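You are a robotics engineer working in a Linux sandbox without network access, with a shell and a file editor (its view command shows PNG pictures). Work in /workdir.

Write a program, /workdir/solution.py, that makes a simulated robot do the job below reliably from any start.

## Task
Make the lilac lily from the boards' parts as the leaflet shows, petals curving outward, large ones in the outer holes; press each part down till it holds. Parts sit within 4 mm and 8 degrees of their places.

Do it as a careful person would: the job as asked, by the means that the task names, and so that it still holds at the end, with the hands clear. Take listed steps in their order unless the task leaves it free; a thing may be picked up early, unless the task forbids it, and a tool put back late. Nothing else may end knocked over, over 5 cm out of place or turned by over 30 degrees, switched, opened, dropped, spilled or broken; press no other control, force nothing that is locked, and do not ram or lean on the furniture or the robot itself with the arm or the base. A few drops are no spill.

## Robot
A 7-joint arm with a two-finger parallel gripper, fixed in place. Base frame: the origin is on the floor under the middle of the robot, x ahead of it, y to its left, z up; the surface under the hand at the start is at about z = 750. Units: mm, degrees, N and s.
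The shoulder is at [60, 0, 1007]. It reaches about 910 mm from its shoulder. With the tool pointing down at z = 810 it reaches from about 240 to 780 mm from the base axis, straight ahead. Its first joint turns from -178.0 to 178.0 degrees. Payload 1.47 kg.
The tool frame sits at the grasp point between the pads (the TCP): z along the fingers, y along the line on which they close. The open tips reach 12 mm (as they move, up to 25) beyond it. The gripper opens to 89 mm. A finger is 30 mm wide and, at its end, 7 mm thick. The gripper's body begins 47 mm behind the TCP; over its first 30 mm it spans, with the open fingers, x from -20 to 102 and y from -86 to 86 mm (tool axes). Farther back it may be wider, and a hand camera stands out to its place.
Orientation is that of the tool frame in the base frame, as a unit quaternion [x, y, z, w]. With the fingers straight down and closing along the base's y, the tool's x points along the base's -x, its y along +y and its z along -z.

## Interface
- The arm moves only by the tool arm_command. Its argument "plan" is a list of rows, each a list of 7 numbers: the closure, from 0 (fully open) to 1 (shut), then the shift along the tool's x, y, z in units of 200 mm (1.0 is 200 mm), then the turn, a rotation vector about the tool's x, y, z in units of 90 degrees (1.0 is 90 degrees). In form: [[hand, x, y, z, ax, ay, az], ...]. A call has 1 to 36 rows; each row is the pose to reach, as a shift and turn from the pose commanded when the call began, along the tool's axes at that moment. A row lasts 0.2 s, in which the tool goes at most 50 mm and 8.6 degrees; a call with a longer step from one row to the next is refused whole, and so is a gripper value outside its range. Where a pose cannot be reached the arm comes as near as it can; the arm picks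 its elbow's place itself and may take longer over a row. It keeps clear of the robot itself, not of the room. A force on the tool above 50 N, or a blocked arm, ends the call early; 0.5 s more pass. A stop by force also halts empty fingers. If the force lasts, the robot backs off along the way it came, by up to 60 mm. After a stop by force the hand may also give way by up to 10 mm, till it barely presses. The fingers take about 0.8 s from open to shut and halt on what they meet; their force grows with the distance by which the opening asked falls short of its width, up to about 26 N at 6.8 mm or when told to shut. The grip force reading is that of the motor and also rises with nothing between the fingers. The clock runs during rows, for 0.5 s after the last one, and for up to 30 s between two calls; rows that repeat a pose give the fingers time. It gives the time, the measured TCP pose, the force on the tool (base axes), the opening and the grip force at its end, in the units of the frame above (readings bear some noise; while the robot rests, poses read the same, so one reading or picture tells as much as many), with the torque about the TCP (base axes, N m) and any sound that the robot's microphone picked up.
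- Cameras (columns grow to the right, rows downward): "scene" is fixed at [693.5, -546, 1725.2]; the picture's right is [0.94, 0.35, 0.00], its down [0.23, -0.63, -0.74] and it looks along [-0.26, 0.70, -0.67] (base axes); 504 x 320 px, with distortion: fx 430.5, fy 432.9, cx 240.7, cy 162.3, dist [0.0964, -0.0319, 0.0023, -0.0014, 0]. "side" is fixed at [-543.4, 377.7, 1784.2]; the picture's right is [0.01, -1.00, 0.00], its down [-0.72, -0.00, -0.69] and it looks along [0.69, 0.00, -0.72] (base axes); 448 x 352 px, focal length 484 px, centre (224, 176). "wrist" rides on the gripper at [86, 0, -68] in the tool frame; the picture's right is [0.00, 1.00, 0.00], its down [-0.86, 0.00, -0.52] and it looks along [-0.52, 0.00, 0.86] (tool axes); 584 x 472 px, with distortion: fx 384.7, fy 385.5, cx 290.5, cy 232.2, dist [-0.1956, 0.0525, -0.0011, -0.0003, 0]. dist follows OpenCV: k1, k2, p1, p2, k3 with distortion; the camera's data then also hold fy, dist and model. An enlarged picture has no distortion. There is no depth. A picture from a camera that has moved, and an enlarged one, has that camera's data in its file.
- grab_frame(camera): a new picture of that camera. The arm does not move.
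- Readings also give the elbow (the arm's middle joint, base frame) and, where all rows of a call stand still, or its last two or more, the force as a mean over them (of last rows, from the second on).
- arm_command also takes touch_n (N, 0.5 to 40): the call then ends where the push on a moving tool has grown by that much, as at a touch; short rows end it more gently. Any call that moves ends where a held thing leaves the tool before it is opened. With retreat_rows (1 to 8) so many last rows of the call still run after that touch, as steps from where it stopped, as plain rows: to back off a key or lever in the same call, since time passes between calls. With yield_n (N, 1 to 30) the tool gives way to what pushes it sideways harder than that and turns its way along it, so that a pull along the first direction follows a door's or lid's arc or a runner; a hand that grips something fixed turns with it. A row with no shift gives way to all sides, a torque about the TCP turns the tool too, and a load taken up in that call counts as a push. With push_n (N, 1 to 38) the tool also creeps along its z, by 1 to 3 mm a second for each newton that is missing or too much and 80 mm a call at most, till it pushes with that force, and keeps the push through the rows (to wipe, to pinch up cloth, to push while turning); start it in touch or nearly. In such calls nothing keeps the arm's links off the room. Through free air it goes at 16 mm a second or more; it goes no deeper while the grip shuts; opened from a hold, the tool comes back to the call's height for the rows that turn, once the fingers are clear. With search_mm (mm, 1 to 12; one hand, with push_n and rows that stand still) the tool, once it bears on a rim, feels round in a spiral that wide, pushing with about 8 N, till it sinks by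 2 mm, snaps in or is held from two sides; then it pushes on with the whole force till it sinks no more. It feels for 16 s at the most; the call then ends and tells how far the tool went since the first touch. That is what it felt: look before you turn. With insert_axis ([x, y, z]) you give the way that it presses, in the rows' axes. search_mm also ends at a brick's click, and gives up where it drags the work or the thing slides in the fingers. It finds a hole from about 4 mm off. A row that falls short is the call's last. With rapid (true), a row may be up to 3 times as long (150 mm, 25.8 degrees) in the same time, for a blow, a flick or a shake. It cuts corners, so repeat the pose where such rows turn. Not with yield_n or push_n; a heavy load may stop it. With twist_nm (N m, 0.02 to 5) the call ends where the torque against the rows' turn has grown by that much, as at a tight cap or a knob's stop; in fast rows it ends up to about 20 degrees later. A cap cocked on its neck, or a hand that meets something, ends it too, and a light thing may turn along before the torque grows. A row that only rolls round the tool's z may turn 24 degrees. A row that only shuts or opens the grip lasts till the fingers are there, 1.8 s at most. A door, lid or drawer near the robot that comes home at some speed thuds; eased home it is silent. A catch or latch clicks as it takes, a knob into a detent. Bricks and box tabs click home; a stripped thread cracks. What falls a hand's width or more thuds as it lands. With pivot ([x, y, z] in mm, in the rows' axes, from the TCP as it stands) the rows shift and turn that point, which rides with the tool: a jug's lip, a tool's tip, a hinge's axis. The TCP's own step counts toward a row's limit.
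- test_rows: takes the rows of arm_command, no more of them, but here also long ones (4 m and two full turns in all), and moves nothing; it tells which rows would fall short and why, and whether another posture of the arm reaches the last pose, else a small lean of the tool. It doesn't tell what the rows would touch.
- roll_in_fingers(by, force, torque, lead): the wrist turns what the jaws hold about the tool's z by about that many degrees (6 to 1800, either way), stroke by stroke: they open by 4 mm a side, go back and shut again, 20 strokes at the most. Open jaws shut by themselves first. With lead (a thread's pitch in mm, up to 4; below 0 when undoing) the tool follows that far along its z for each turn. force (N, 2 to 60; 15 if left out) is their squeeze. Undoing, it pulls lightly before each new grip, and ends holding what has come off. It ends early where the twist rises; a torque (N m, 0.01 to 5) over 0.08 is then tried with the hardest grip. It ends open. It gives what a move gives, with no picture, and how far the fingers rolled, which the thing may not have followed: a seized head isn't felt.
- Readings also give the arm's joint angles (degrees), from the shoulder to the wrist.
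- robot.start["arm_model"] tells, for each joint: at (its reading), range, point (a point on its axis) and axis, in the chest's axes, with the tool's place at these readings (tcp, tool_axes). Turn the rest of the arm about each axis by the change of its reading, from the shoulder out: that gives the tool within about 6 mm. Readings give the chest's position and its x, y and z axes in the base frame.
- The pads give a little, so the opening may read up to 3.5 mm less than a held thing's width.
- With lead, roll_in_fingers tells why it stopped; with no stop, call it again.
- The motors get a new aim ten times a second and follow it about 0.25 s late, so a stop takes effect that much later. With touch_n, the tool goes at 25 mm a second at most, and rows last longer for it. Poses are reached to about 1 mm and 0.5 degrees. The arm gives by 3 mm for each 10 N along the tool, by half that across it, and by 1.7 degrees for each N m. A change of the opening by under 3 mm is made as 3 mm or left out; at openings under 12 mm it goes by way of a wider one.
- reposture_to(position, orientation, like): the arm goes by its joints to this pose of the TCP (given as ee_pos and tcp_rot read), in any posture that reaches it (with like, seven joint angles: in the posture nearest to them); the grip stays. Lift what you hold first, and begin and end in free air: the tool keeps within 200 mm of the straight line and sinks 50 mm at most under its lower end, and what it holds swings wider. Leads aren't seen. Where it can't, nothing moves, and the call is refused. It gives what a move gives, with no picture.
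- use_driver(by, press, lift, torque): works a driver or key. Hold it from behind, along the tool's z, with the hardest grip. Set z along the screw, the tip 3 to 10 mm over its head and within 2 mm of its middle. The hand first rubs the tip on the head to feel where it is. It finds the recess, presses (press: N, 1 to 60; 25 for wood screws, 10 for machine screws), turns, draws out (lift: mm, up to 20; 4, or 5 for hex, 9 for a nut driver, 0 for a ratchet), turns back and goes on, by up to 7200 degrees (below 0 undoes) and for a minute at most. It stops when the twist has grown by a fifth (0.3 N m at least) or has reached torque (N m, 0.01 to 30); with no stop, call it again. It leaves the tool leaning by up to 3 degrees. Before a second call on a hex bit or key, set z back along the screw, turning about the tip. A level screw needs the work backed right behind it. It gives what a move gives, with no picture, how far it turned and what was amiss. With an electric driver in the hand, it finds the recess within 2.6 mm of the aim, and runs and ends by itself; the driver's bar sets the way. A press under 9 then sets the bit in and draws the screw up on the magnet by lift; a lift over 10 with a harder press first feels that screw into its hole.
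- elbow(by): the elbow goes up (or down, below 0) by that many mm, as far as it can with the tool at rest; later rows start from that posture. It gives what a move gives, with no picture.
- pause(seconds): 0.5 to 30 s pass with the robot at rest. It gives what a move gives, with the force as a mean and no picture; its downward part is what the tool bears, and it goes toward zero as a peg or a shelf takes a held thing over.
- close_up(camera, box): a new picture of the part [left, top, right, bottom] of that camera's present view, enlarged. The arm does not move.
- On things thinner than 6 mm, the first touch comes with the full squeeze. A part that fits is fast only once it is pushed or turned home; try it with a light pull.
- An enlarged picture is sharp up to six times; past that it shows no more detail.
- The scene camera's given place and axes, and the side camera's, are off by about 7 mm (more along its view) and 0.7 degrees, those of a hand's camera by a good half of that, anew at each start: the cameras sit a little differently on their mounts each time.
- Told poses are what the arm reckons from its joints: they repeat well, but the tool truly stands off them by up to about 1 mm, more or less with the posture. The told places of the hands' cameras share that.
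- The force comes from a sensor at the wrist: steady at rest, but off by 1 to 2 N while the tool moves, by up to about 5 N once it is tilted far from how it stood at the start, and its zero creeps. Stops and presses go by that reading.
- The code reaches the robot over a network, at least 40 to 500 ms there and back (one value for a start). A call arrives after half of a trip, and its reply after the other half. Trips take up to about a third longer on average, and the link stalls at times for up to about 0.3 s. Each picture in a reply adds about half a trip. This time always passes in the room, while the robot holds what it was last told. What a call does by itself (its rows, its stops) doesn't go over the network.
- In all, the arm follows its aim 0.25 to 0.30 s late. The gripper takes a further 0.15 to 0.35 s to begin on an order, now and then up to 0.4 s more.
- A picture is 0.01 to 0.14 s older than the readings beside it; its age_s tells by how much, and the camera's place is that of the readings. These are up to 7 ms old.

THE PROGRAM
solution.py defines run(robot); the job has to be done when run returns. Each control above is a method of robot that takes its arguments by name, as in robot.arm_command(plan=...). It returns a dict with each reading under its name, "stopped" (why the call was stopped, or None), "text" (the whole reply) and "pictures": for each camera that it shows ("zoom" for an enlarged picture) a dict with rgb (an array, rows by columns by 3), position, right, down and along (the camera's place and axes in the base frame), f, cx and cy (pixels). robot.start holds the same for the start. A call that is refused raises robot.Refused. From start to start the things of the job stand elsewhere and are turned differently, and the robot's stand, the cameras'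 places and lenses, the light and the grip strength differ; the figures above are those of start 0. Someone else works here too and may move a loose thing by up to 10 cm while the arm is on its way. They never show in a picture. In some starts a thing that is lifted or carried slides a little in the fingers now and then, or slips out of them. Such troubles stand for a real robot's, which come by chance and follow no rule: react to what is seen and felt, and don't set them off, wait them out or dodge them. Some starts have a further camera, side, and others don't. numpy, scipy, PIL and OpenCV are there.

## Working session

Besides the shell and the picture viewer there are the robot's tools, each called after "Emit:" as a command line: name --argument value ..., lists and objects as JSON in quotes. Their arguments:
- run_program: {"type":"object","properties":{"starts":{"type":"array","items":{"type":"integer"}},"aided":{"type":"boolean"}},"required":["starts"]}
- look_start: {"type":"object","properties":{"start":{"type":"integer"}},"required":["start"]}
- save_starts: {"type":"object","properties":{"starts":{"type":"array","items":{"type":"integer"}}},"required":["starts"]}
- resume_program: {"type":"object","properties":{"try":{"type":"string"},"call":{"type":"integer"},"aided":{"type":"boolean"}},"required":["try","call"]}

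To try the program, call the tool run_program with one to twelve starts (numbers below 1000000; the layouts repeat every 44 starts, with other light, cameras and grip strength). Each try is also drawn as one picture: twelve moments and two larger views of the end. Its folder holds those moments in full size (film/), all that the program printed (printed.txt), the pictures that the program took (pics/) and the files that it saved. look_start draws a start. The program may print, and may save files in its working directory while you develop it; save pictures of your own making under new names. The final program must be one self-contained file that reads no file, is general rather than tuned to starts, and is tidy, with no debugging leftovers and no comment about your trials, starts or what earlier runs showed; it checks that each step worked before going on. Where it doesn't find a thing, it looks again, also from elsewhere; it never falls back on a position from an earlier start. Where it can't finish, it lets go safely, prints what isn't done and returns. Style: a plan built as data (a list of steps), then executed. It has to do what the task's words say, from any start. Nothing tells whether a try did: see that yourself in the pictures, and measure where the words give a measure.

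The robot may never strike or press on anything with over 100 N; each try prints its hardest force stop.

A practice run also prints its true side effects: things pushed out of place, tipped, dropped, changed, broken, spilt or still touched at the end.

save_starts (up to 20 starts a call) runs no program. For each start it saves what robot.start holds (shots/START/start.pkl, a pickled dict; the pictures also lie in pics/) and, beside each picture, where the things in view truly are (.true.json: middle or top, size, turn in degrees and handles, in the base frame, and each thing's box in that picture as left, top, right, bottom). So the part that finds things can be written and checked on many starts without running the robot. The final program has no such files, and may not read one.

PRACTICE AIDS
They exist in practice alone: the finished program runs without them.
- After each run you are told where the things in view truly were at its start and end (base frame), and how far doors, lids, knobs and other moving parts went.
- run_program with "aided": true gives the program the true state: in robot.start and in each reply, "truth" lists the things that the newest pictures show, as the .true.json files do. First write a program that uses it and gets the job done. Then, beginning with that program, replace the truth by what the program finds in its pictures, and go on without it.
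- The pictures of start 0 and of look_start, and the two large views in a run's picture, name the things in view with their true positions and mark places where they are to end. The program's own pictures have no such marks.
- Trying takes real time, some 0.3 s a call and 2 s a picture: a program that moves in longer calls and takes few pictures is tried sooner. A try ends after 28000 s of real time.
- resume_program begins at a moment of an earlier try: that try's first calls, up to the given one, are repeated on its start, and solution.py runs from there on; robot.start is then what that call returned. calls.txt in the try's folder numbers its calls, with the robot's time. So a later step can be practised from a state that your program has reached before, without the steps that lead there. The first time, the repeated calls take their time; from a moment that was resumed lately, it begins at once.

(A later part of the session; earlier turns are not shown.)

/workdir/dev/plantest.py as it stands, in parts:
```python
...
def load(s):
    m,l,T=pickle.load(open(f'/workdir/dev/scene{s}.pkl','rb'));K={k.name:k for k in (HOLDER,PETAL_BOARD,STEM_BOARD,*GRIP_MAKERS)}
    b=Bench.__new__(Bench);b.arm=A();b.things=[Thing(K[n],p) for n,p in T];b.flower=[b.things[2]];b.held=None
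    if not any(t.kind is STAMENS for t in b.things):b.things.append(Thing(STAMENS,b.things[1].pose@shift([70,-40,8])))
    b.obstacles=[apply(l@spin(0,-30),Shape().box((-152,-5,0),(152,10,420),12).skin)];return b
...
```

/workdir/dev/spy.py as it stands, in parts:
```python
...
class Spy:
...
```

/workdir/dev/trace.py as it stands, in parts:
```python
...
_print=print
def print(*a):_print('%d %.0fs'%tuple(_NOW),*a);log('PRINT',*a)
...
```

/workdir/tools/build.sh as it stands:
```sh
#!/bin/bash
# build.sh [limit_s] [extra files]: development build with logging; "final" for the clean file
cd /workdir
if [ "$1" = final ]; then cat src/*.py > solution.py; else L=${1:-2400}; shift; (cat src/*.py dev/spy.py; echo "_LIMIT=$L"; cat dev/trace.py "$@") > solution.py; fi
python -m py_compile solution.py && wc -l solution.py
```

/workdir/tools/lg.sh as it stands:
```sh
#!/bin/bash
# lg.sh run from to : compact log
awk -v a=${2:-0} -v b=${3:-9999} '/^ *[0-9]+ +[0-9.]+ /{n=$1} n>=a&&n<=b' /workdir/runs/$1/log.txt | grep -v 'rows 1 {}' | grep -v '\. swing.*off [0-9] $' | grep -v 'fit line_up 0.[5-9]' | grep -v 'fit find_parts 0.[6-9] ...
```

View /workdir/view/m.png

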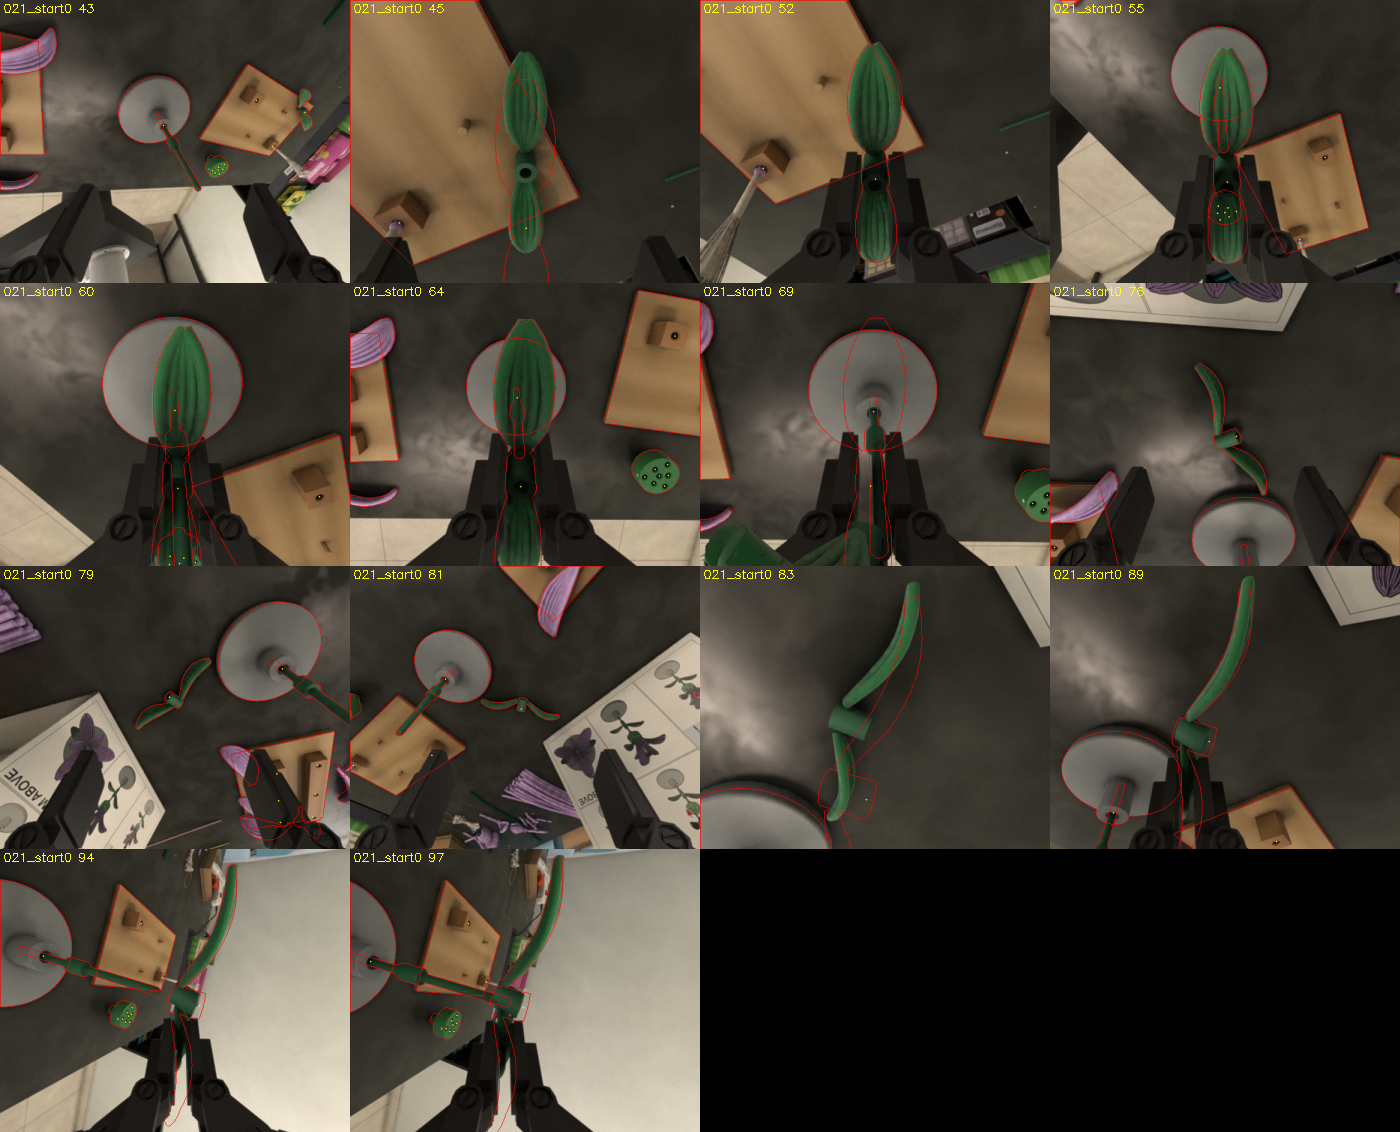

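```bash
cd /workdir && cat dev/off.py && python - <<'E'
import pickle,glob,numpy as np,json
np.set_printoptions(precision=2,suppress=True,linewidth=200)
for s in range(30):
    st=pickle.load(open(f'shots/{s}/start.pkl','rb'))
    T=[]
    for f in glob.glob(f'shots/{s}/pics/*.true.json'):
        j=json.load(open(f)); T+= j if isinstance(j,list) else j.get('things',[])
    h=[t for t in T if 'holder' in t['name']]
    h=np.array(h[0]['centre']) if h else None
    o=f'{s} holder {h[:2] if h is not None else None}'
    for c in('scene','side'):
        if c in st['pictures']:
            p=st['pictures'][c];d=h+[0,0,160]-np.array(p['position']);R=np.array([p['right'],p['down'],p['along']]);v=R@d
            o+=f" | {c} {np.round(p['position']).astype(int)} {p['rgb'].shape[1::-1]} f{p['f']:.0f} px {np.round(v[:2]/v[2]*p['f']+[p['cx'],p['cy']]).astype(int)} {v[2]/p['f']/6:.2f}mm el {np.degrees(np.arcsin(-d[2]/np.linalg.norm(d))):.0f}"
    print(o)
E
```

```text
import sys,glob,time;sys.path.insert(0,'/workdir/tools')
from rp import *
for f in sorted(glob.glob('/workdir/src/*.py')):exec(compile(open(f).read(),f,'exec'))
np.set_printoptions(precision=1,suppress=True,linewidth=200)
NAME={'holder':'stem holder','petal board':'petal board','stem board':'stem board','stem':'taped lily','leaf pair':'leaf pair','calyx':'calyx','large petal':'large lily','small petal':'small lily','stamen bunch':'lily stamen'}
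def truths(R):
    T={}
    for n,kw,r in R:
        for t in r.get('truth') or []:T[t['name'],tuple(t['centre'])]=t
    return list(T.values())
def centre(th):
    c=th.kind.shape.corners;m=(c.min(0)+c.max(0))/2
    if th.kind.freedom is FLAT:m[2]=c[:,2].max()/2
    return apply(th.pose,m)
def err(th,T):
    c=centre(th);t=[t for t in T if NAME[th.kind.name] in t['name']]
    if not t:return np.full(4,np.nan)
    t=min(t,key=lambda t:length(c-t['centre']));return np.r_[c-t['centre'],between(th.pose[:3,2],Z)-t['tilt']]
def overlay(v,things):
    im=v.rgb.clip(0,255).astype(np.uint8).copy()
    for t in things:
        cv2.drawContours(im,cv2.findContours(v.silhouette(t),cv2.RETR_LIST,cv2.CHAIN_APPROX_NONE)[0],-1,(255,0,0),1)
        for p in v.project(apply(t.placing,t.kind.shape.holes))[0]:cv2.circle(im,tuple(np.round(p).astype(int).clip(-999,999)),1,(255,255,0),-1)
    return im
0 holder [392. 353.] | scene [ 694 -546 1725] (504, 320) f430 px [252 146] 0.48mm el 40 | side [-543  378 1784] (448, 352) f484 px [236 143] 0.43mm el 42
1 holder [588. 317.] | scene [ 736 -320 1504] (504, 320) f313 px [323 148] 0.45mm el 41 | side [ 574 -813 2153] (448, 352) f484 px [288 163] 0.57mm el 47
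2 holder [452. 334.] | scene [-562  312 1719] (504, 320) f430 px [245 118] 0.49mm el 38 | side [ 540 -398 1491] (448, 352) f454 px [265 139] 0.34mm el 37
3 holder [436. 462.] | scene [ 442 -310 1523] (504, 320) f382 px [270 123] 0.42mm el 37 | side [-253  584 1554] (448, 352) f366 px [205 130] 0.42mm el 42
4 holder [631. 309.] | scene [-608  405 1578] (504, 320) f430 px [227 118] 0.54mm el 27 | side [  27  499 1696] (448, 352) f357 px [183 120] 0.45mm el 50
5 holder [538. 346.] | scene [ 376 -546 1371] (504, 320) f384 px [283 116] 0.43mm el 26 | side [-396  288 1371] (448, 352) f444 px [227 116] 0.38mm el 25
6 holder [546. 281.] | scene [ 713 -465 1501] (504, 320) f299 px [300 124] 0.52mm el 36 | side [1134  213 1501] (448, 352) f442 px [273 199] 0.31mm el 44
7 holder [562. 430.] | scene [-346  602 1915] (504, 320) f430 px [199 103] 0.51mm el 47 | side [ 684 -378 1926] (448, 352) f484 px [309 154] 0.44mm el 50
8 holder [434. 435.] | scene [-276  257 1556] (504, 320) f320 px [212 107] 0.49mm el 40 | side [-726  649 2106] (448, 352) f484 px [196 140] 0.57mm el 45
9 holder [ 466. -249.] | scene [ -18 -836 1511] (504, 320) f430 px [238 140] 0.37mm el 37 | side [-324  625 1724] (448, 352) f484 px [238 137] 0.49mm el 34
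10 holder [528. -27.] | scene [ 178  532 1655] (504, 320) f331 px [212  88] 0.48mm el 48 | side [ 901  165 1655] (448, 352) f391 px [181 202] 0.35mm el 60
11 holder [472. 289.] | scene [-278  328 1535] (504, 320) f328 px [242 113] 0.48mm el 39 | side [ 570 -466 1418] (448, 352) f434 px [280 148] 0.34mm el 32
12 holder [469. 422.] | scene [ 562 -458 1417] (504, 320) f365 px [252 112] 0.46mm el 29 | side [-203  785 1417] (448, 352) f396 px [192 133] 0.38mm el 32
13 holder [533. 323.] | scene [-102  603 1540] (504, 320) f287 px [214 117] 0.53mm el 41 | side [-599  455 2180] (448, 352) f484 px [199 133] 0.58mm el 48
14 holder [484. 394.] | scene [-266  320 1537] (504, 320) f349 px [256 111] 0.46mm el 39 | side [ 697  694 1634] (448, 352) f388 px [187 220] 0.34mm el 62
15 holder [550. 267.] | scene [ 728 -494 1419] (504, 320) f397 px [314 139] 0.38mm el 32 | side [-1277   698  2210] (448, 352) f484 px [220 151] 0.78mm el 34
16 holder [508. 300.] | scene [ 460 -740 1595] (504, 320) f430 px [254 150] 0.48mm el 32 | side [-196  560 1403] (448, 352) f464 px [237 109] 0.31mm el 32
17 holder [451. -34.] | scene [ 139 -820 1376] (504, 320) f331 px [240 120] 0.48mm el 28 | side [-358 -912 2154] (448, 352) f484 px [211 156] 0.59mm el 46
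18 holder [612. 268.] | scene [ 532 -363 1648] (504, 320) f384 px [303 137] 0.41mm el 48 | side [ 577 -825 2237] (448, 352) f484 px [254 162] 0.58mm el 50
19 holder [ 392. -174.] | scene [-251 -740 1380] (504, 320) f430 px [272 143] 0.37mm el 27 | side [-132  740 1779] (448, 352) f484 px [240 122] 0.46mm el 39
20 holder [489. 285.] | scene [ 412 -443 1494] (504, 320) f360 px [288 134] 0.42mm el 37 | side [-822  633 1973] (448, 352) f484 px [212 121] 0.58mm el 37
21 holder [473. 393.] | scene [-396  353 1578] (504, 320) f428 px [250 101] 0.42mm el 36 | side [-818  864 2084] (448, 352) f484 px [190 131] 0.61mm el 40
22 holder [548. 371.] | scene [ 566 -770 1604] (504, 320) f430 px [269 134] 0.51mm el 30 | side [1026 -207 1413] (448, 352) f349 px [279 138] 0.42mm el 32
23 holder [ 429. -143.] | scene [-109 -829 1450] (504, 320) f419 px [288 126] 0.40mm el 31 | side [ 898  432 1450] (448, 352) f424 px [166 152] 0.35mm el 35
24 holder [511. 370.] | scene [ 626 -462 1388] (504, 320) f393 px [279 132] 0.40mm el 28 | side [-294  645 1387] (448, 352) f379 px [194 106] 0.42mm el 28
25 holder [474. -27.] | scene [ -33 -452 1591] (504, 320) f380 px [262 135] 0.41mm el 45 | side [-346 -855 2140] (448, 352) f484 px [267 160] 0.58mm el 46
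26 holder [442. 229.] | scene [-319  499 1391] (504, 320) f350 px [252 119] 0.44mm el 29 | side [ 402 -605 1392] (448, 352) f373 px [234 155] 0.42mm el 29
27 holder [508. -63.] | scene [-162 -559 1518] (504, 320) f351 px [292 115] 0.47mm el 35 | side [ -96  942 2165] (448, 352) f484 px [205 144] 0.58mm el 46
28 holder [452. 337.] | scene [-270  409 1578] (504, 320) f310 px [218 113] 0.51mm el 42 | side [-921  554 1955] (448, 352) f484 px [220 144] 0.59mm el 36
29 holder [428. 377.] | scene [-180  485 1668] (504, 320) f332 px [207 104] 0.47mm el 50 | side [ 499 -338 1574] (448, 352) f442 px [302 138] 0.36mm el 42
```

```bash
cd /workdir && cat > exp/z1.py <<'E'

def run(robot):
    r=Spy(robot)
    pics={c:r.grab_frame(camera=c)['pictures'][c] for c in ('scene','side')}
    p0=np.array(robot.start['ee_pos'] if 'ee_pos' in robot.start else [392,353,950.])
    _print(sorted(robot.start), sorted(pics['scene']), sorted(pics['side']))
    for c,p in pics.items():
        for pt,z in (([392,353,920.],6),([392,353,860.],4),([572,201,790.],4),([187,521,770.],4)):
            v=np.array([p['right'],p['down'],p['along']])@(np.array(pt)-p['position'])
            px=v[:2]/v[2]*p['f']+[p['cx'],p['cy']];s=np.array(p['rgb'].shape[1::-1])/z/2
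            o=r.close_up(camera=c,box=np.r_[px-s,px+s].astype(int).tolist())
            q=o['pictures']['zoom'];_print(q['rgb'].shape,q['f'],q['cx'],q['cy'],q['along'],p['along'],o.get('time_s'))
    o=r.close_up(camera='scene',box=[230,100,270,200]);q=o['pictures']['zoom'];_print(q['rgb'].shape,q['f'],q['cx'],q['cy'],sorted(o),o['text'][:300])
E
tools/build.sh 2000 exp/z1.py
```

```text
1838 solution.py
```

Emit:
resume_program --try "021_start0" --call 54 --aided true

```text
start 0: the program ran to its end; ended at 101 s after 13 calls; force stops 0; side effects: lily leaves is still touched; picture: runs/022_start0/film.png
truly, at the start (base frame, mm): iron stem holder middle [392.0, 353.0, 775.0], turned 10.0 degrees; green leaf pair middle [661.0, 179.0, 770.0], turned -79.0 degrees; large lily petal middle [148.0, 611.0, 763.0], turned -64.0 degrees; large lily petal middle [79.0, 557.0, 759.0], turned 66.0 degrees; large lily petal middle [300.0, 513.0, 758.0], turned -118.0 degrees; small lily petal middle [158.0, 395.0, 753.0], turned -142.0 degrees; small lily petal middle [200.0, 594.0, 761.0], turned -110.0 degrees; small lily petal middle [109.0, 461.0, 755.0], turned 50.0 degrees; taped lily stem middle [545.0, 290.0, 828.0], turned -52.0 degrees; green lily calyx middle [444.0, 171.0, 769.0], turned 51.0 degrees; white lily stamen bunch middle [584.0, 122.0, 811.0], turned -52.0 degrees; petal board middle [187.0, 521.0, 763.0], turned -42.0 degrees; stem board middle [572.0, 201.0, 768.0], turned -52.0 degrees; lily leaflet middle [526.0, 679.0, 926.0], turned -44.0 degrees
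truly, at the end (base frame, mm): iron stem holder middle [392.0, 353.0, 775.0], turned 10.0 degrees; green leaf pair middle [392.0, 356.0, 936.0], turned -75.0 degrees; large lily petal middle [148.0, 611.0, 763.0], turned -64.0 degrees; large lily petal middle [79.0, 557.0, 759.0], turned 66.0 degrees; large lily petal middle [300.0, 513.0, 758.0], turned -118.0 degrees; small lily petal middle [158.0, 395.0, 753.0], turned -142.0 degrees; small lily petal middle [200.0, 594.0, 761.0], turned -110.0 degrees; small lily petal middle [109.0, 461.0, 755.0], turned 50.0 degrees; taped lily stem middle [392.0, 353.0, 840.0], turned -36.0 degrees; green lily calyx middle [444.0, 171.0, 769.0], turned 51.0 degrees; white lily stamen bunch middle [584.0, 121.0, 811.0], turned -51.0 degrees; stem board middle [572.0, 202.0, 768.0], turned -52.0 degrees; petal board middle [187.0, 521.0, 763.0], turned -42.0 degrees; lily leaflet middle [526.0, 679.0, 926.0], turned -44.0 degrees; lilac pipe cleaner middle [725.0, 565.0, 778.0]; lilac pipe cleaner middle [723.0, 567.0, 768.0]
truly, parts that move: glue gun trigger turns from 0 (shut) to 22 (open) degrees: -0 at the start, -0 to -0 on the way, -0 at the end
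['arm_model', 'chest axes', 'chest position', 'ee_pos', 'elbow', 'ft_force', 'gripper_force', 'gripper_width', 'joint angles', "joints allow a turn about the tool's z of", 'pictures', 'stopped', 'tcp_rot', 'text', 'time_s', 'truth', 'wrist_torque'] ['age_s', 'along', 'cx', 'cy', 'dist', 'down', 'f', 'fy', 'model', 'position', 'rgb', 'right'] ['age_s', 'along', 'cx', 'cy', 'down', 'f', 'position', 'rgb', 'right']
(319, 504, 3) 2582.8 184.2 235.9 [-0.3  0.7 -0.7] [-0.3  0.7 -0.7] None
(319, 504, 3) 1724.7 210.7 148.8 [-0.3  0.7 -0.7] [-0.3  0.7 -0.7] None
(319, 504, 3) 1732.6 38.9 -129.0 [-0.3  0.7 -0.7] [-0.3  0.7 -0.7] None
(319, 504, 3) 1728.0 366.2 248.2 [-0.3  0.7 -0.7] [-0.3  0.7 -0.7] None
(352, 448, 3) 2884.9 158.4 352.0 [ 0.7  0.  -0.7] [ 0.7  0.  -0.7] None
(352, 448, 3) 1934.2 180.0 228.0 [ 0.7  0.  -0.7] [ 0.7  0.  -0.7] None
(352, 448, 3) 1934.2 -12.0 328.0 [ 0.7  0.  -0.7] [ 0.7  0.  -0.7] None
(352, 448, 3) 1934.2 444.0 -96.0 [ 0.7  0.  -0.7] [ 0.7  0.  -0.7] None
(319, 504, 3) 1381.5 222.0 198.6 ['3.21 times; it has an f, cx and cy of its own', 'pictures', 'stopped', 'text', 'truth'] 3.21 times; it has an f, cx and cy of its own
```

```bash
cd /workdir && cat tools/rp.py | head -40; python tools/rp.py 3 1 022_start0:5-12
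```

```text
import pickle,sys,cv2,numpy as np,glob
def path(run):return sorted(glob.glob(f'/workdir/runs/{run}'))[-1] if '_' in run else sorted(glob.glob(f'/workdir/runs/*_start{run}'))[-1]
def replies(run):
    f=open(path(run)+'/replies.pkl','rb');o=[]
    while True:
        try:r=pickle.load(f)
        except Exception:return o
        if not isinstance(r[2],str):o.append(r)
def sheet(ims,out='/workdir/view/m.png',cols=4,sc=.6):
    o=[]
    for t,im in ims:
        c=np.zeros((472,584,3),np.uint8);im=im[:472,:584,::-1];c[:im.shape[0],:im.shape[1]]=im
        c=cv2.resize(c,None,fx=sc,fy=sc,interpolation=cv2.INTER_AREA);cv2.putText(c,str(t),(3,12),0,0.4,(0,255,255),1);o.append(c)
    while len(o)%cols:o.append(np.zeros_like(o[0]))
    cv2.imwrite(out,np.vstack([np.hstack(o[i:i+cols]) for i in range(0,len(o),cols)]))
if __name__=='__main__':
    # rp.py cols scale run:calls ...   calls = a-b or a,b,c
    ims=[]
    for a in sys.argv[3:]:
        run,c=a.split(':');R=replies(run)
        ix=[i for p in c.split(',') for i in range(int(p.split('-')[0]),int(p.split('-')[-1])+1)]
        ims+=[(f'{run} {i}',R[i][2]['pictures']['zoom']['rgb']) for i in ix if i<len(R) and R[i][0]=='close_up']
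    sheet(ims,cols=int(sys.argv[1]),sc=float(sys.argv[2]))
```

View /workdir/view/m.png

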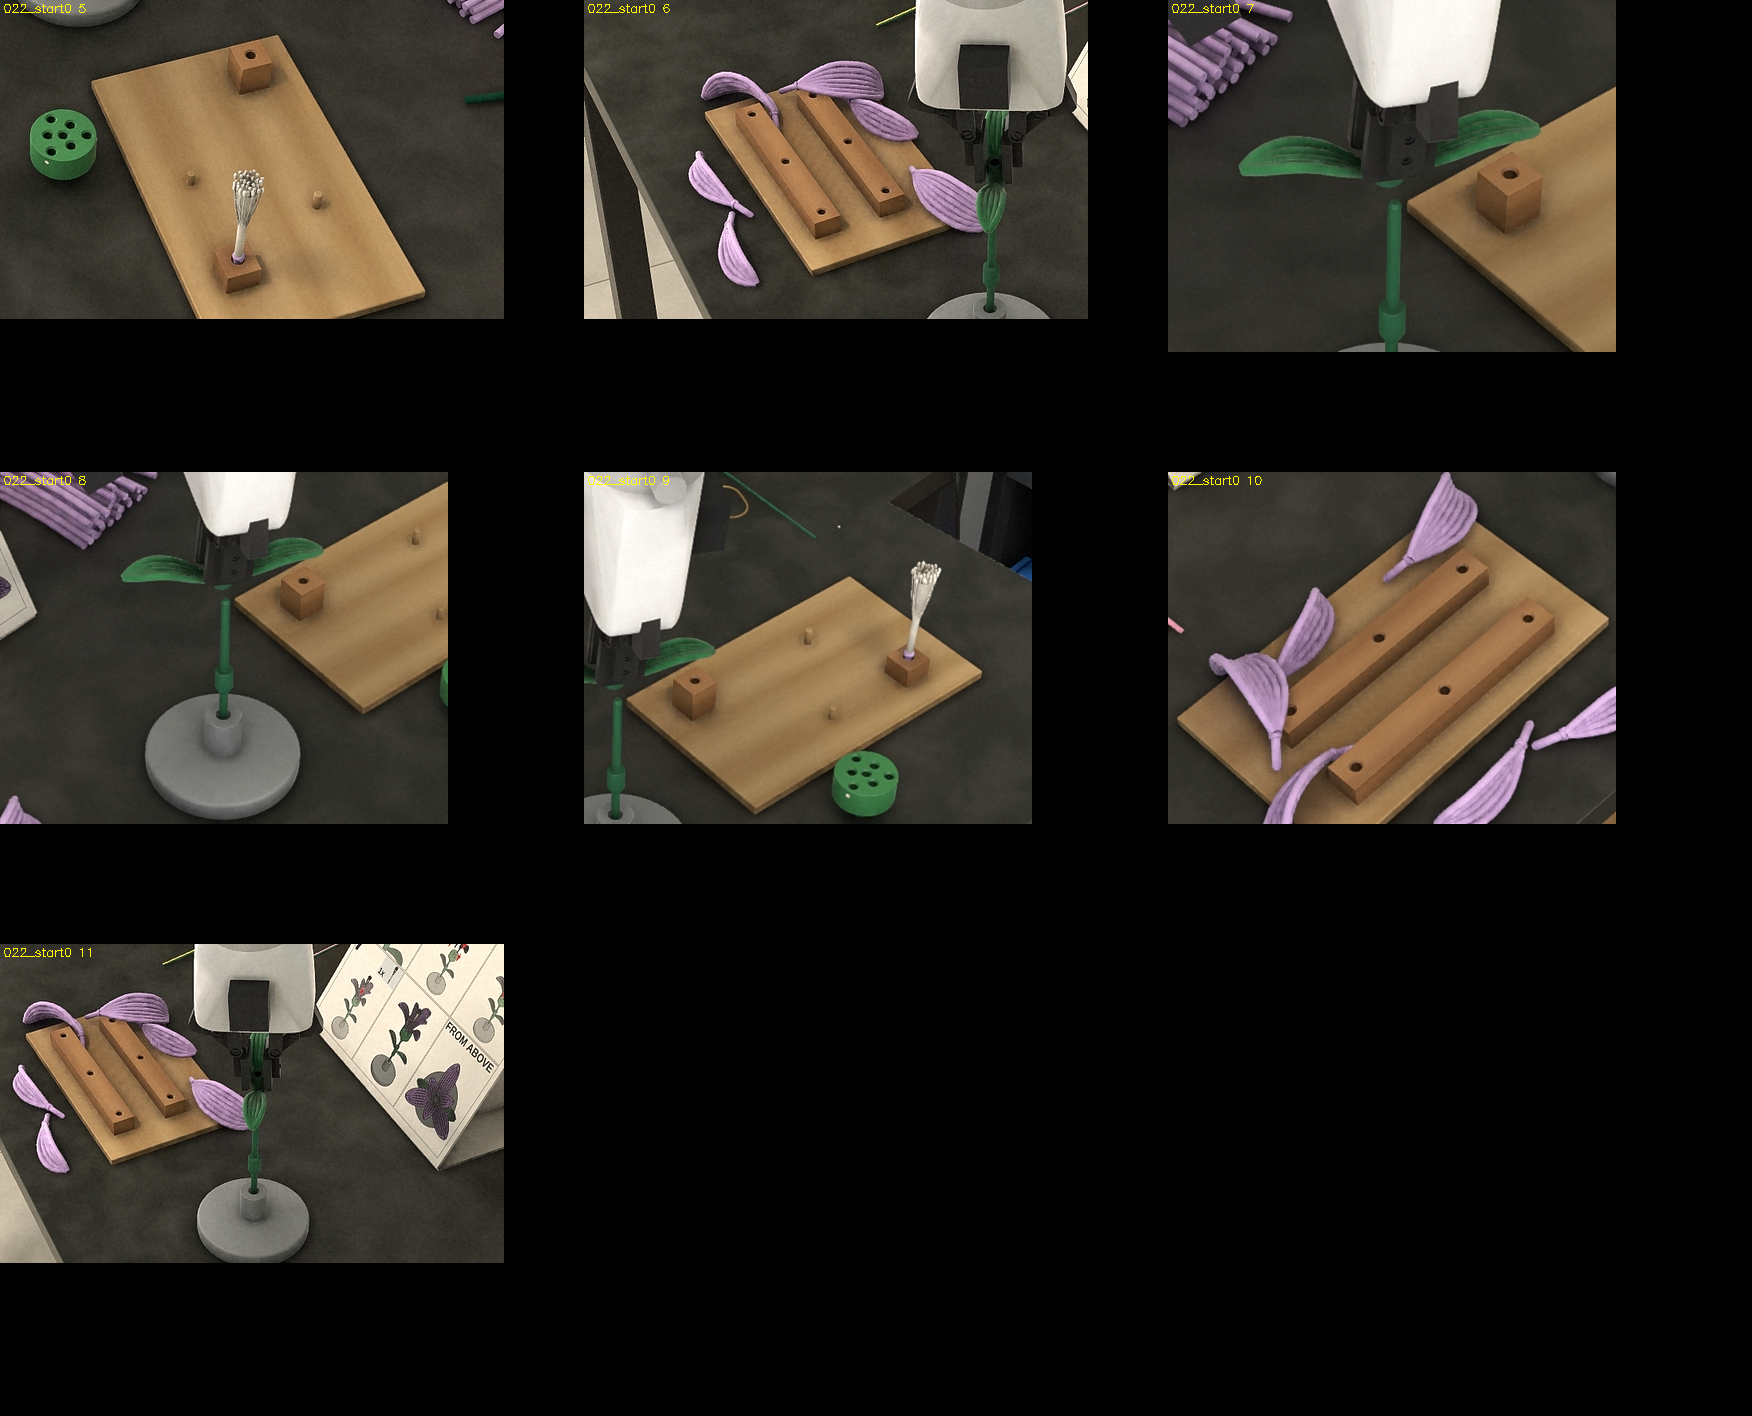

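```bash
cd /workdir && tools/lg.sh 021_start17 44 140 | grep -v '^ [a-z]' | grep -v '< check_hold' | cut -c1-170; echo; tools/lg.sh 021_start13 20 200 | grep -v '^ [a-z]' | grep -v '< check_hold' | cut -c1-170
```

```text
 48 81.0 . rows 7 {} [471.7 -473.1 847.7] F [-0.1 0. -0.5] w 11.90 1.10 
 49 81.0 fit fit_in_hand 0.63 sc 0.97 leaf pair@[478.3 -472.9 820.3] err[2.1 -0. 0.7] tilt 20/0 yaw 7/-175
 50 84.0 > line_up stem [0. 0. 75.] final=True up [0. 0. 100.] yaw -135
 52 85.6 fit fit_in_hand 0.61 sc 1.05 leaf pair@[453.8 -36.8 910.6] err[-2. 1.5 -9.8] tilt 17/20 yaw 138/-42
 54 87.4 fit fit_in_hand 0.59 sc 1.07 leaf pair@[450. -33.4 919.5] err[-5.1 4.5 -8.3] tilt 1/3 yaw 139/-41
 56 91.4 . rows 9 {'touch_n': 3} [457.4 -38.6 938.9] F [0.9 -0.1 0.4] w 11.90 0.60 
 57 91.4 fit fit_in_hand 0.61 sc 1.10 leaf pair@[450.8 -34.6 900. ] err[-7. 5.3 -9.8] tilt 1/2 yaw 139/-41
 57 91.4 < insert [-0.7 0.4 54.9] 
 58 93.2 . rows 19 {'touch_n': 4} [457. -38.4 934.1] F [-0.3 0. 0.1] w 12.20 2.60 stopped in row 4: the held thing left the tool; the commande 
 58 93.2 < lower False h 50.1 
 64 100.3 fit inspect 0.06 leaf pair@[449.9 -41.4 840.2] err[-61.4 -56. 81.1] tilt 14/168 yaw -135/-118
 64 100.3 > look_again (array([451.5, -35.1, 860.2]), 300, [<<run_path>.View object at 0x7f5aaa9b2d00>, <<run_path>.View object at 0x7f5aaa9b2f10>])
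 66 106.5 fit find_again 0.74 [-0.3 0.1 -0.1 -0. -0. 0. ] stem@[451.1 -34.6 769.9] err[0.2 -0.8 -0.1] tilt 0/0 yaw -86/-85
 66 106.5 < look_again calyx@[380.1 -238.4 758.2] err[0.1 0.1 0.2] tilt 2/0 yaw 31/-90
 66 106.5 < inspect False [-3.4 5.8 -4.7 11.9 -9. 85.7] up [23.2 4. 97.2] cpu 1.5
 66 106.5 < choose_pick leaf pair@[515.6 17.9 783.1] err[0.7 -0.6 0.1] tilt 169/168 yaw 63/-118 cost 43/0 up [-17.9 -7.5 -98.1] hold [9.9 0. -7.1] z [-50. 0. 86.6] w 14.6
 68 109.4 fit pick_up 0.83 [0.2 -0.4 -0.3 0.1 0.3 -0.2] leaf pair@[515.8 17.5 782.7] err[0.9 -1. -0.2] tilt 169/168 yaw 63/-118
 73 118.5 . rows 7 {} [521.2 26.7 847.9] F [-0.5 -0.1 -1.3] w 12.20 1.60 
 76 123.8 . swing [-27.5 2. -19.4 117.9 68.2 80. -118.3] dq 47 dt 1.8 off 14 
 77 125.2 > line_up petal board [360. 160. 1.] final=False up [99.5 0. 10. ] yaw -45
 86 136.2 fit inspect 0.22 [-0.1 0. 0. -0. -0. -0.5] petal board@[385. 189.7 750.6] err[-0. -0.3 0.6] tilt 0/0 yaw -90/-90
 86 136.2 fit inspect 0.17 leaf pair@[525.9 -182.7 816.3] err[29.7 34.3 56.8] tilt 79/0 yaw 167/33
 86 136.2 > look_again (array([545.4, -170.1, 819. ]), 300, [<<run_path>.View object at 0x7f5aaa9b2f10>, <<run_path>.View object at 0x7f5aaa9b3ee0>])
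 88 138.9 < look_again calyx@[380.6 -238.3 758.6] err[-0. -0.3 0.6] tilt 2/0 yaw 30/-90
 88 138.9 < inspect False [-0.7 -3.5 -4.8 -19.9 4.2 -11.7] up [96.8 15.1 19.9] 
 88 138.9 < choose_pick leaf pair@[507.3 -213. 750. ] err[0.2 -0.9 0.2] tilt 0/0 yaw 33/33 cost 14/0 up [0.2 -0.8 100. ] hold [-0. 0. 29.8] z [0. 0. -100.] w 14.0 open 29
 90 141.9 fit pick_up 0.93 [0.5 0.2 0.5 0.7 0. 0.2] leaf pair@[507.7 -212.6 750.5] err[0.7 -0.7 0.6] tilt 1/0 yaw 34/33
 96 150.4 fit fit_in_hand 0.00 leaf pair@[507.6 -212.3 810.6] err[-28.5 -77.4 60.8] tilt 1/0 yaw 33/31
 98 153.4 > look_again (array([507.4, -212.5, 770. ]), 300)
 105 162.2 fit find_again 0.63 [-0.4 -0.5 0.1 0. -0. -0. ] stem board@[419.5 -351.5 750.2] err[-0.5 -0.5 0.2] tilt 0/0 yaw -92/-92
 105 162.2 < look_again calyx@[380.7 -238.2 758.5] err[0.4 -0.2 0.5] tilt 1/0 yaw 30/-90
 105 162.2 PRINT leaf pair: it is not in the fingers
 105 162.2 < choose_pick leaf pair@[536.7 -135.3 750.5] err[0.6 -0.3 0.7] tilt 1/0 yaw -149/31 cost 14/0 up [-0.2 0.9 100. ] hold [-0. 0. 29.8] z [0. 0. -100.] w 14.0 ope
 107 167.3 fit pick_up 0.93 [0. -0.1 0.3 0.7 0.2 -0.2] leaf pair@[536.7 -135.3 750.8] err[0.6 -0.3 0.9] tilt 0/0 yaw -149/31
 112 176.3 . rows 7 {} [536. -135.3 840.7] F [-0.2 0.2 -0.4] w 11.60 1.80 
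 113 176.3 fit fit_in_hand 0.58 sc 1.07 leaf pair@[526.8 -141.2 820. ] err[-3. -2.2 6.6] tilt 38/0 yaw -150/31
 115 179.8 > line_up stem [0. 0. 75.] final=True up [0. 0. 100.] yaw -45
 117 181.5 fit fit_in_hand 0.67 sc 1.21 leaf pair@[457.6 -27.8 896. ] err[-3.5 -4.4 -22.4] tilt 38/38 yaw -132/48
 119 184.0 fit fit_in_hand 0.65 sc 1.22 leaf pair@[449.3 -36.1 919.2] err[-13.4 -14.2 -15.7] tilt 1/2 yaw -131/49
 121 187.7 . rows 9 {'touch_n': 3} [464. -20.1 947. ] F [-0.1 0. 0. ] w 11.60 1.90 
 122 187.7 fit fit_in_hand 0.62 sc 1.21 leaf pair@[450.5 -35. 900.1] err[-13.4 -14.9 -16.8] tilt 1/1 yaw -131/49
 122 187.7 < insert [-0.3 -0.6 55.2] 
 123 191.0 . rows 19 {'touch_n': 4} [464.2 -19.8 921.1] F [-0.2 0.1 -0.1] w 11.60 2.20 touch
 123 191.0 < lower False h 29.3 
 129 198.4 fit inspect 0.03 leaf pair@[442.5 -46.3 842.5] err[-42.6 -74.5 93.9] tilt 20/77 yaw -115/147
 129 198.4 > look_again (array([450.8, -34.5, 859.9]), 300, [<<run_path>.View object at 0x7f5aaa9b2d00>, <<run_path>.View object at 0x7f5aa8511910>])
 131 204.1 fit find_again 0.80 [0. 0. 0. -0. -0. -0.] stem@[450.7 -34.2 769.8] err[-0.2 -0.4 -0.2] tilt 0/0 yaw -86/-85
 131 204.1 < look_again calyx@[380.7 -238.2 758.5] err[0.4 -0.2 0.5] tilt 1/0 yaw 30/-90
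 131 204.1 < inspect False [14.4 1.6 -2.3 2.3 -20.4 16.1] up [35. -1. 93.7] 
 131 204.1 < choose_pick leaf pair@[493.9 41.7 756.7] err[0.4 -0.1 -0.6] tilt 77/77 yaw -33/147 cost 82/34 up [-0.2 97.4 22.7] hold [28.2 23.3 23.4] z [12.6 -92.8 -34.9] 
 132 208.8 . swing [-8.6 3.7 12.3 133.6 -7. 40.3 -119.1] dq 166 dt 4.7 off 10 
 133 208.8 fit pick_up 0.93 [-0.1 -0.7 0.4 0.2 -0.3 -0.1] leaf pair@[493.8 41. 757.2] err[0.3 -0.9 -0.1] tilt 77/77 yaw -33/147
 138 217.8 . rows 7 {} [510.7 12.9 844.9] F [-0.1 0.1 -0.3] w 5.10 26.60 
 139 217.8 fit fit_in_hand 0.29 sc 1.02 leaf pair@[510.3 21.2 784.1] err[10.5 -18.2 -30.3] tilt 63/72 yaw -36/140
 139 217.8 PRINT leaf pair: it sits askew in the fingers

 20 34.0 fit pick_up 0.70 [0.2 0. -0.2 -0.2 -0.2 0.1] stem@[612.8 134.8 757.8] err[-1.4 0.6 -0.2] tilt 2/2 yaw -37/-40
 25 43.5 . rows 7 {} [608.7 134.2 952.2] F [0.1 0.2 0. ] w 6.10 25.90 
 26 43.5 fit fit_in_hand 0.78 sc 0.98 stem@[611.8 135.1 818.5] err[-1.9 1.3 0.5] tilt 1/2 yaw -38/-40
 27 45.8 > line_up holder [0. 0. 20.] final=True up [0. 0. 100.] yaw -45
 29 48.0 fit fit_in_hand 0.85 sc 0.97 stem@[530.3 322.6 808.3] err[-1.9 0.8 -1.7] tilt 1/0 yaw -43/-45
 31 51.4 . rows 9 {'touch_n': 3} [531.8 322.1 926.5] F [-1.3 0.5 0.5] w 6.10 27.00 
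 32 51.4 fit fit_in_hand 0.77 stem@[530.7 323.2 790.4] err[-1.6 1.3 -1.6] tilt 1/1 yaw -42/-44
 32 51.4 < insert [-1.8 -0.4 20.4] 
 34 55.5 . rows 6 {'push_n': 22.2} [534.6 323.4 903.8] F [-5. -3.9 21.8] w 5.60 27.20 snap 
 41 63.5 fit inspect 0.79 stem@[532.1 323.7 770.6] err[-0.6 0.7 0.6] tilt 0/0 yaw -44/-36
 41 63.5 < inspect True [-0.2 -0.2 0.6 -0.2 0.2 -0.8] up [-0.3 -0.3 100. ] 
 41 63.5 < carry_out ======== stem True 
 41 63.5 < choose_pick leaf pair@[694.8 112.7 757.9] err[-0.2 0.5 0. ] tilt 1/0 yaw -101/78 cost 11/0 up [-1.5 -0.2 100. ] hold [-0. 0. 29.8] z [0. 0. -100.] w 14.0 open 
 43 65.3 fit pick_up 0.94 [0.3 0.5 -0.3 -0.1 -0.2 -0.6] leaf pair@[695.2 113.2 757.5] err[0.1 1.1 -0.3] tilt 1/0 yaw -102/78
 48 74.7 . rows 6 {} [694.9 112.7 846.7] F [-0.1 0.2 0.3] w 12.00 1.70 
 49 74.7 fit fit_in_hand 0.63 sc 0.98 leaf pair@[696.8 115.9 810.9] err[1.1 2.8 -6. ] tilt 6/0 yaw -102/78
 50 77.4 > line_up stem [0. 0. 75.] final=True up [0. 0. 100.] yaw 45
 52 78.9 fit fit_in_hand 0.58 sc 0.98 leaf pair@[531.5 324.1 919.3] err[-3.4 1. -7.6] tilt 1/6 yaw 1/-178
 54 83.3 . rows 9 {'touch_n': 3} [534. 323.6 939.7] F [1.3 0.4 2.4] w 12.00 1.30 
 55 83.3 fit fit_in_hand 0.66 sc 1.05 leaf pair@[527.5 323. 905.4] err[-6.8 0.8 -4.8] tilt 13/2 yaw 0/-178
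 55 83.3 < insert [-5.2 -0.7 59.8] 
 56 85.1 . rows 20 {'touch_n': 4} [533.6 323. 935.9] F [0.2 0.2 0.7] w 12.50 1.50 touch
 56 85.1 < lower False h 56.0 
 62 91.8 fit inspect 0.94 leaf pair@[531.6 323.1 902.7] err[-0.7 0.4 1.2] tilt 18/18 yaw 1/-179
 62 91.8 < inspect False [-0.9 -0.2 57. -0.8 17.9 -0.1] up [-30.7 -1.4 95.2] 
 62 91.8 < choose_pick leaf pair@[531.6 323.1 902.7] err[-0.7 0.4 1.2] tilt 18/18 yaw 1/-179 cost 22/10 up [-30.7 -1.4 95.2] hold [-34.9 0. 34. ] z [-0. 0. -100.] w 23.2 
 64 94.5 fit pick_up 0.93 [-0.7 0.2 -0.4 1.1 -0.2 -0.3] leaf pair@[530.9 323.6 902.2] err[-1.4 0.7 0.8] tilt 18/18 yaw 1/-179
 69 103.3 . rows 6 {} [508.3 322.8 1004.7] F [-0.6 0.4 0.6] w 20.00 0.70 
 70 103.3 fit fit_in_hand 0.92 sc 1.13 leaf pair@[500.1 323.6 935.1] err[-12.6 0.7 -11. ] tilt 50/50 yaw 2/-178
 71 105.8 > line_up stem [0. 0. 75.] final=True up [0. 0. 100.] yaw 60
 73 107.4 fit fit_in_hand 0.93 sc 1.15 leaf pair@[532.6 323.7 918.4] err[0.5 0.7 -18.5] tilt 1/1 yaw 16/-164
 73 107.4 fit line_up 0.03 [0. -0. -0. -0. -0. 0.] stem@[532.1 323.4 770.6] err[20.4 -0.6 0.6] tilt 0/0 yaw -44/-35
 75 111.7 . rows 9 {'touch_n': 3} [487.4 309.4 955.7] F [0.7 0.1 0.5] w 20.00 0.90 
 76 111.7 fit fit_in_hand 0.91 sc 1.15 leaf pair@[533.1 322.6 902.1] err[0.9 0.7 -18.8] tilt 1/1 yaw 16/-164
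 76 111.7 < insert [0.6 -0.8 56.4] 
 77 115.5 . rows 19 {'touch_n': 4} [487.7 309.7 908. ] F [0.9 0.1 0.4] w 19.50 0.50 stopped in row 16: the held thing left the tool; the command 
 77 115.5 < lower False h 8.7 
 84 122.9 fit inspect 0.03 [-0. -0. -0. -0. 0. 0.] stem@[532.1 323.3 770.6] err[20.4 -0.7 0.6] tilt 0/0 yaw -44/-35
 84 122.9 fit inspect 0.12 leaf pair@[534.4 317.4 852.9] err[-21. 85.2 104.7] tilt 13/77 yaw 143/-143
 84 122.9 > look_again (array([532.5, 323.4, 860.7]), 300, [<<run_path>.View object at 0x7f5ae3cd3c20>, <<run_path>.View object at 0x7f5ae3cd2ba0>])
 86 125.5 fit find_again 0.02 [-0. -0. 0. -0. 0. 0.] stem@[532.1 323.3 770.6] err[20.4 -0.7 0.6] tilt 0/0 yaw -44/-35
 86 125.5 fit find_again 0.75 [-21.2 1.3 -0. -0. 0. 0.1] stem@[510.9 324.6 770.6] err[-0.8 0.6 0.6] tilt 0/0 yaw -43/-35
 86 125.5 fit find_again 0.79 [-0.8 0.7 -0. -0. 0. 0.7] stem@[511. 324.9 770.6] err[-0.8 0.7 0.6] tilt 0/0 yaw -87/-35
 86 125.5 < look_again calyx@[524.8 106.3 773.5] err[-1.4 0.9 0.7] tilt 90/90 yaw 45/-132
 86 125.5 < inspect False [24. 4. 7.3 17.7 -7.3 168.5] up [21.3 -6.6 97.5] cpu 1.6
 86 125.5 < choose_pick leaf pair@[563.8 220.6 756.7] err[-0.4 0.1 -0.8] tilt 78/77 yaw -143/-143 cost 76/34 up [-0.4 97.9 20.5] hold [-28.3 23.2 23.5] z [-12. -92.9 -35.
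 88 128.6 fit pick_up 0.90 [0.9 -0.3 0.3 0.9 0.8 0. ] leaf pair@[564.7 220.3 756.7] err[0.5 -0.3 -0.6] tilt 77/77 yaw -143/-143
 93 137.1 . rows 6 {} [580. 248.9 844.7] F [0.2 0.3 0.4] w 7.20 5.60 
 94 137.1 fit fit_in_hand 0.46 sc 1.20 leaf pair@[573.3 230.5 800.6] err[4.7 10.5 -14.4] tilt 66/72 yaw -141/-140
 96 141.2 > line_up stem [0. 0. 75.] final=True up [0. 0. 100.] yaw -105
 98 142.6 fit fit_in_hand 0.53 sc 1.31 leaf pair@[512.9 337.6 917.4] err[7.4 30.3 -6.4] tilt 3/13 yaw 162/-168
 100 144.2 fit fit_in_hand 0.53 sc 1.40 leaf pair@[513.7 324.2 920.1] err[5.5 30.5 -8.8] tilt 2/15 yaw 167/-162
 102 148.1 . rows 10 {'touch_n': 3} [542.7 284.3 926.5] F [-2.5 2. 0.5] w 6.70 5.60 
 103 148.1 fit fit_in_hand 0.53 sc 1.35 leaf pair@[510.8 321.6 900.8] err[4.1 28.1 -7. ] tilt 3/14 yaw 170/-160
 103 148.1 < insert [-0.5 -2.7 55.5] 
 111 160.6 fit inspect 0.09 leaf pair@[506.7 344.6 854.4] err[1.6 54.2 89.5] tilt 23/173 yaw -80/128
 111 160.6 > look_again (array([511.3, 324.3, 860.4]), 300, [<<run_path>.View object at 0x7f5ae3cd2ba0>, <<run_path>.View object at 0x7f5ae18250d0>])
 113 164.5 fit find_again 0.71 [0. 0. 0.1 0. 0. -0.1] stem@[511. 324.6 770.6] err[-0.7 0.4 0.6] tilt 0/0 yaw -87/-35
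 113 164.5 < look_again calyx@[524.8 106.3 773.5] err[-1.4 0.9 0.7] tilt 90/90 yaw 45/-132
 113 164.5 < inspect False [8.7 -18.8 8.8 6.3 26.4 109.2] up [-14.2 36.7 91.9] 
 113 164.5 < choose_pick leaf pair@[499.6 286.6 788.3] err[-1.3 0.1 0.2] tilt 173/173 yaw -52/128 cost 51/4 up [-9.2 -8.4 -99.2] hold [11.4 0. -9.7] z [-50. 0. 86.6] w 14
 116 168.5 fit pick_up 0.83 [0.3 0.9 0.1 0.2 0.2 0.1] leaf pair@[499.9 287.5 788.3] err[-1. 1. 0.3] tilt 173/173 yaw -52/128
 121 176.6 . rows 6 {} [506.1 277.6 857. ] F [-1.5 1.5 0.6] w 12.00 1.40 
 125 182.3 > line_up petal board [330. 10. 1.] final=False up [99.5 0. 10. ] yaw 180
 133 193.2 . swing [32.9 1.7 -11.7 118.2 1.4 60.4 80.6] dq 63 dt 2.1 off 20 
 134 193.2 fit inspect 0.37 [-0.2 0.1 0.2 -0. -0. -0.1] petal board@[244. 434.7 750.4] err[-2. 0.7 0.4] tilt 0/0 yaw -46/-46
 134 193.2 fit inspect 0.00 leaf pair@[469.7 214.5 817.2] err[55.1 -28.2 58.4] tilt 84/77 yaw 134/-52
 134 193.2 > look_again (array([480.1, 203.7, 818.7]), 300, [<<run_path>.View object at 0x7f5ae3cd2ba0>, <<run_path>.View object at 0x7f5ae18254f0>])
 136 196.0 fit find_again 0.71 [-0.1 -0. 0.2 -0. 0. 0. ] stem@[510.9 324.6 770.8] err[-0.8 0.4 0.8] tilt 0/0 yaw -87/-35
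 136 196.0 < look_again calyx@[525.2 106.2 774.5] err[-0.8 1. 1.2] tilt 91/90 yaw 54/-132
 136 196.0 < inspect False [-0.2 -0.8 0.1 0.1 0. 0. ] up [99.5 0. 10. ] 
 136 196.0 < choose_pick leaf pair@[432.5 242.5 757.7] err[0.2 1.3 0.8] tilt 75/77 yaw 128/-52 cost 80/34 up [-0.3 -96.8 25.1] hold [28.2 -23.3 23.4] z [12.6 92.8 -34.9] 
 139 199.8 fit pick_up 0.91 [0. 0.1 -0.1 0.3 -0.6 -0.1] leaf pair@[432.6 242.7 757.7] err[0.3 1.4 0.7] tilt 76/77 yaw 128/-52
 144 208.9 . rows 7 {} [403.1 257.2 846.2] F [-0.1 0.5 0.2] w 6.70 4.80 
 145 208.9 fit fit_in_hand 0.55 sc 1.17 leaf pair@[423. 250.6 803.5] err[-8.7 4.7 -12.7] tilt 67/75 yaw 132/-47
 147 212.7 > line_up stem [0. 0. 75.] final=True up [0. 0. 100.] yaw -60
 149 214.1 fit fit_in_hand 0.52 sc 1.26 leaf pair@[512. 321.4 920. ] err[6.3 -17.3 -2.9] tilt 2/13 yaw -150/55
 151 218.0 . rows 10 {'touch_n': 3} [468.9 327. 924.3] F [0.8 -0.9 -0.3] w 6.70 4.90 
 152 218.0 fit fit_in_hand 0.54 sc 1.26 leaf pair@[512.8 323.5 900.9] err[8.7 -17.6 -4. ] tilt 0/14 yaw -148/58
 152 218.0 < insert [1.7 -1. 55.2] 
 160 230.6 fit inspect 0.07 leaf pair@[512.4 324.2 845. ] err[-2.2 -40.2 83.1] tilt 3/86 yaw -105/34
 160 230.6 > look_again (array([511. , 324.4, 860.7]), 300, [<<run_path>.View object at 0x7f5ae3cd2ba0>, <<run_path>.View object at 0x7f5ae1825390>])
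 162 234.1 fit find_again 0.69 [0. -0.1 -0.1 0. -0. 0. ] stem@[510.9 324.6 770.5] err[-0.8 0.4 0.5] tilt 0/0 yaw -87/-35
 162 234.1 < look_again calyx@[525.2 106.2 774.5] err[-0.8 1. 1.2] tilt 91/90 yaw 54/-132
 162 234.1 < inspect False [-0.9 0.8 -0.5 -0.1 -3.5 41.5] up [5.4 -2.3 99.8] 
 162 234.1 < choose_pick leaf pair@[506.4 375.9 774.2] err[-1.7 1. 1.1] tilt 86/86 yaw 34/34 cost 82/34 up [-16.6 98.3 7.4] hold [28.2 23.3 23.4] z [12.6 -92.8 -34.9] w 7
 165 240.7 fit pick_up 0.93 [0.5 -0.9 0. 0.5 0.2 -0.2] leaf pair@[506.9 375.1 774.4] err[-1.2 0.1 1.1] tilt 86/86 yaw 34/34
 170 249.8 . rows 7 {} [543.6 380.4 854.5] F [-0.1 0.3 0.3] w 6.40 9.30 
 171 249.8 fit fit_in_hand 0.36 sc 1.08 leaf pair@[515.7 379.4 813.7] err[6. 0. -14.9] tilt 64/82 yaw 24/26
 173 253.8 > line_up stem [0. 0. 75.] final=True up [0. 0. 100.] yaw 165
 175 255.3 fit fit_in_hand 0.38 sc 1.19 leaf pair@[516.3 325.4 919. ] err[21.3 -1.2 -4.8] tilt 3/20 yaw 83/59
 177 256.7 fit fit_in_hand 0.38 sc 1.31 leaf pair@[515.6 322.2 920.3] err[24.4 -4.8 -5.5] tilt 1/21 yaw 79/54
 179 260.4 . rows 9 {'touch_n': 3} [488.8 366.4 927.3] F [0.5 -1.1 -0.4] w 6.10 9.60 
 180 260.4 fit fit_in_hand 0.43 sc 1.36 leaf pair@[519.9 323.2 898.4] err[32.1 -6.2 -9.5] tilt 2/21 yaw 83/53
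 181 262.4 . rows 5 {} [488.6 366. 969.6] F [0.5 -1. -0.7] w 6.10 8.90 
 181 262.4 PRINT leaf pair: it did not find the hole
 182 263.6 > line_up stem [0. 0. 75.] final=True up [0. 0. 100.] yaw 180
 184 265.0 fit fit_in_hand 0.43 sc 1.53 leaf pair@[517.9 323.4 918.6] err[40.1 -0.8 -11.2] tilt 1/21 yaw 95/63
 186 266.4 fit fit_in_hand 0.52 sc 1.61 leaf pair@[514.5 324.1 919.6] err[42.8 -2.9 -11.3] tilt 1/21 yaw 94/60
 188 270.1 . rows 9 {'touch_n': 3} [465.2 365.8 928.9] F [0.5 -1.1 -0.8] w 6.10 9.10 
 189 270.1 fit fit_in_hand 0.58 sc 1.62 leaf pair@[513.1 323.8 900.6] err[45.3 -4.2 -10.2] tilt 1/19 yaw 94/59
 189 270.1 < insert [1.6 -0.4 54.8] 
 197 282.2 fit inspect 0.04 leaf pair@[514.1 324.8 841.5] err[29.7 4.8 76.5] tilt 8/174 yaw 124/72
 197 282.2 > look_again (array([511.5, 324.1, 860.9]), 300, [<<run_path>.View object at 0x7f5ae3cd2ba0>, <<run_path>.View object at 0x7f5ae18252e0>])
 199 286.2 fit find_again 0.72 [-0.2 0. 0. 0. -0. -0.1] stem@[510.3 324.6 770.9] err[-1.4 0.4 0.9] tilt 0/0 yaw -87/-35
 199 286.2 < look_again calyx@[525.2 106.2 774.5] err[-0.8 1. 1.2] tilt 91/90 yaw 54/-132
 199 286.2 < inspect False [0.3 -3.5 -4.4 -7.6 -2.3 30.7] up [0.3 -13.6 99.1] cpu 1.6
 199 286.2 PRINT no leaf pair could be gripped
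 199 286.2 PRINT Not done: leaf pair, calyx, large petal, large petal, large petal, small petal, small petal, small petal, stamen bunch
```

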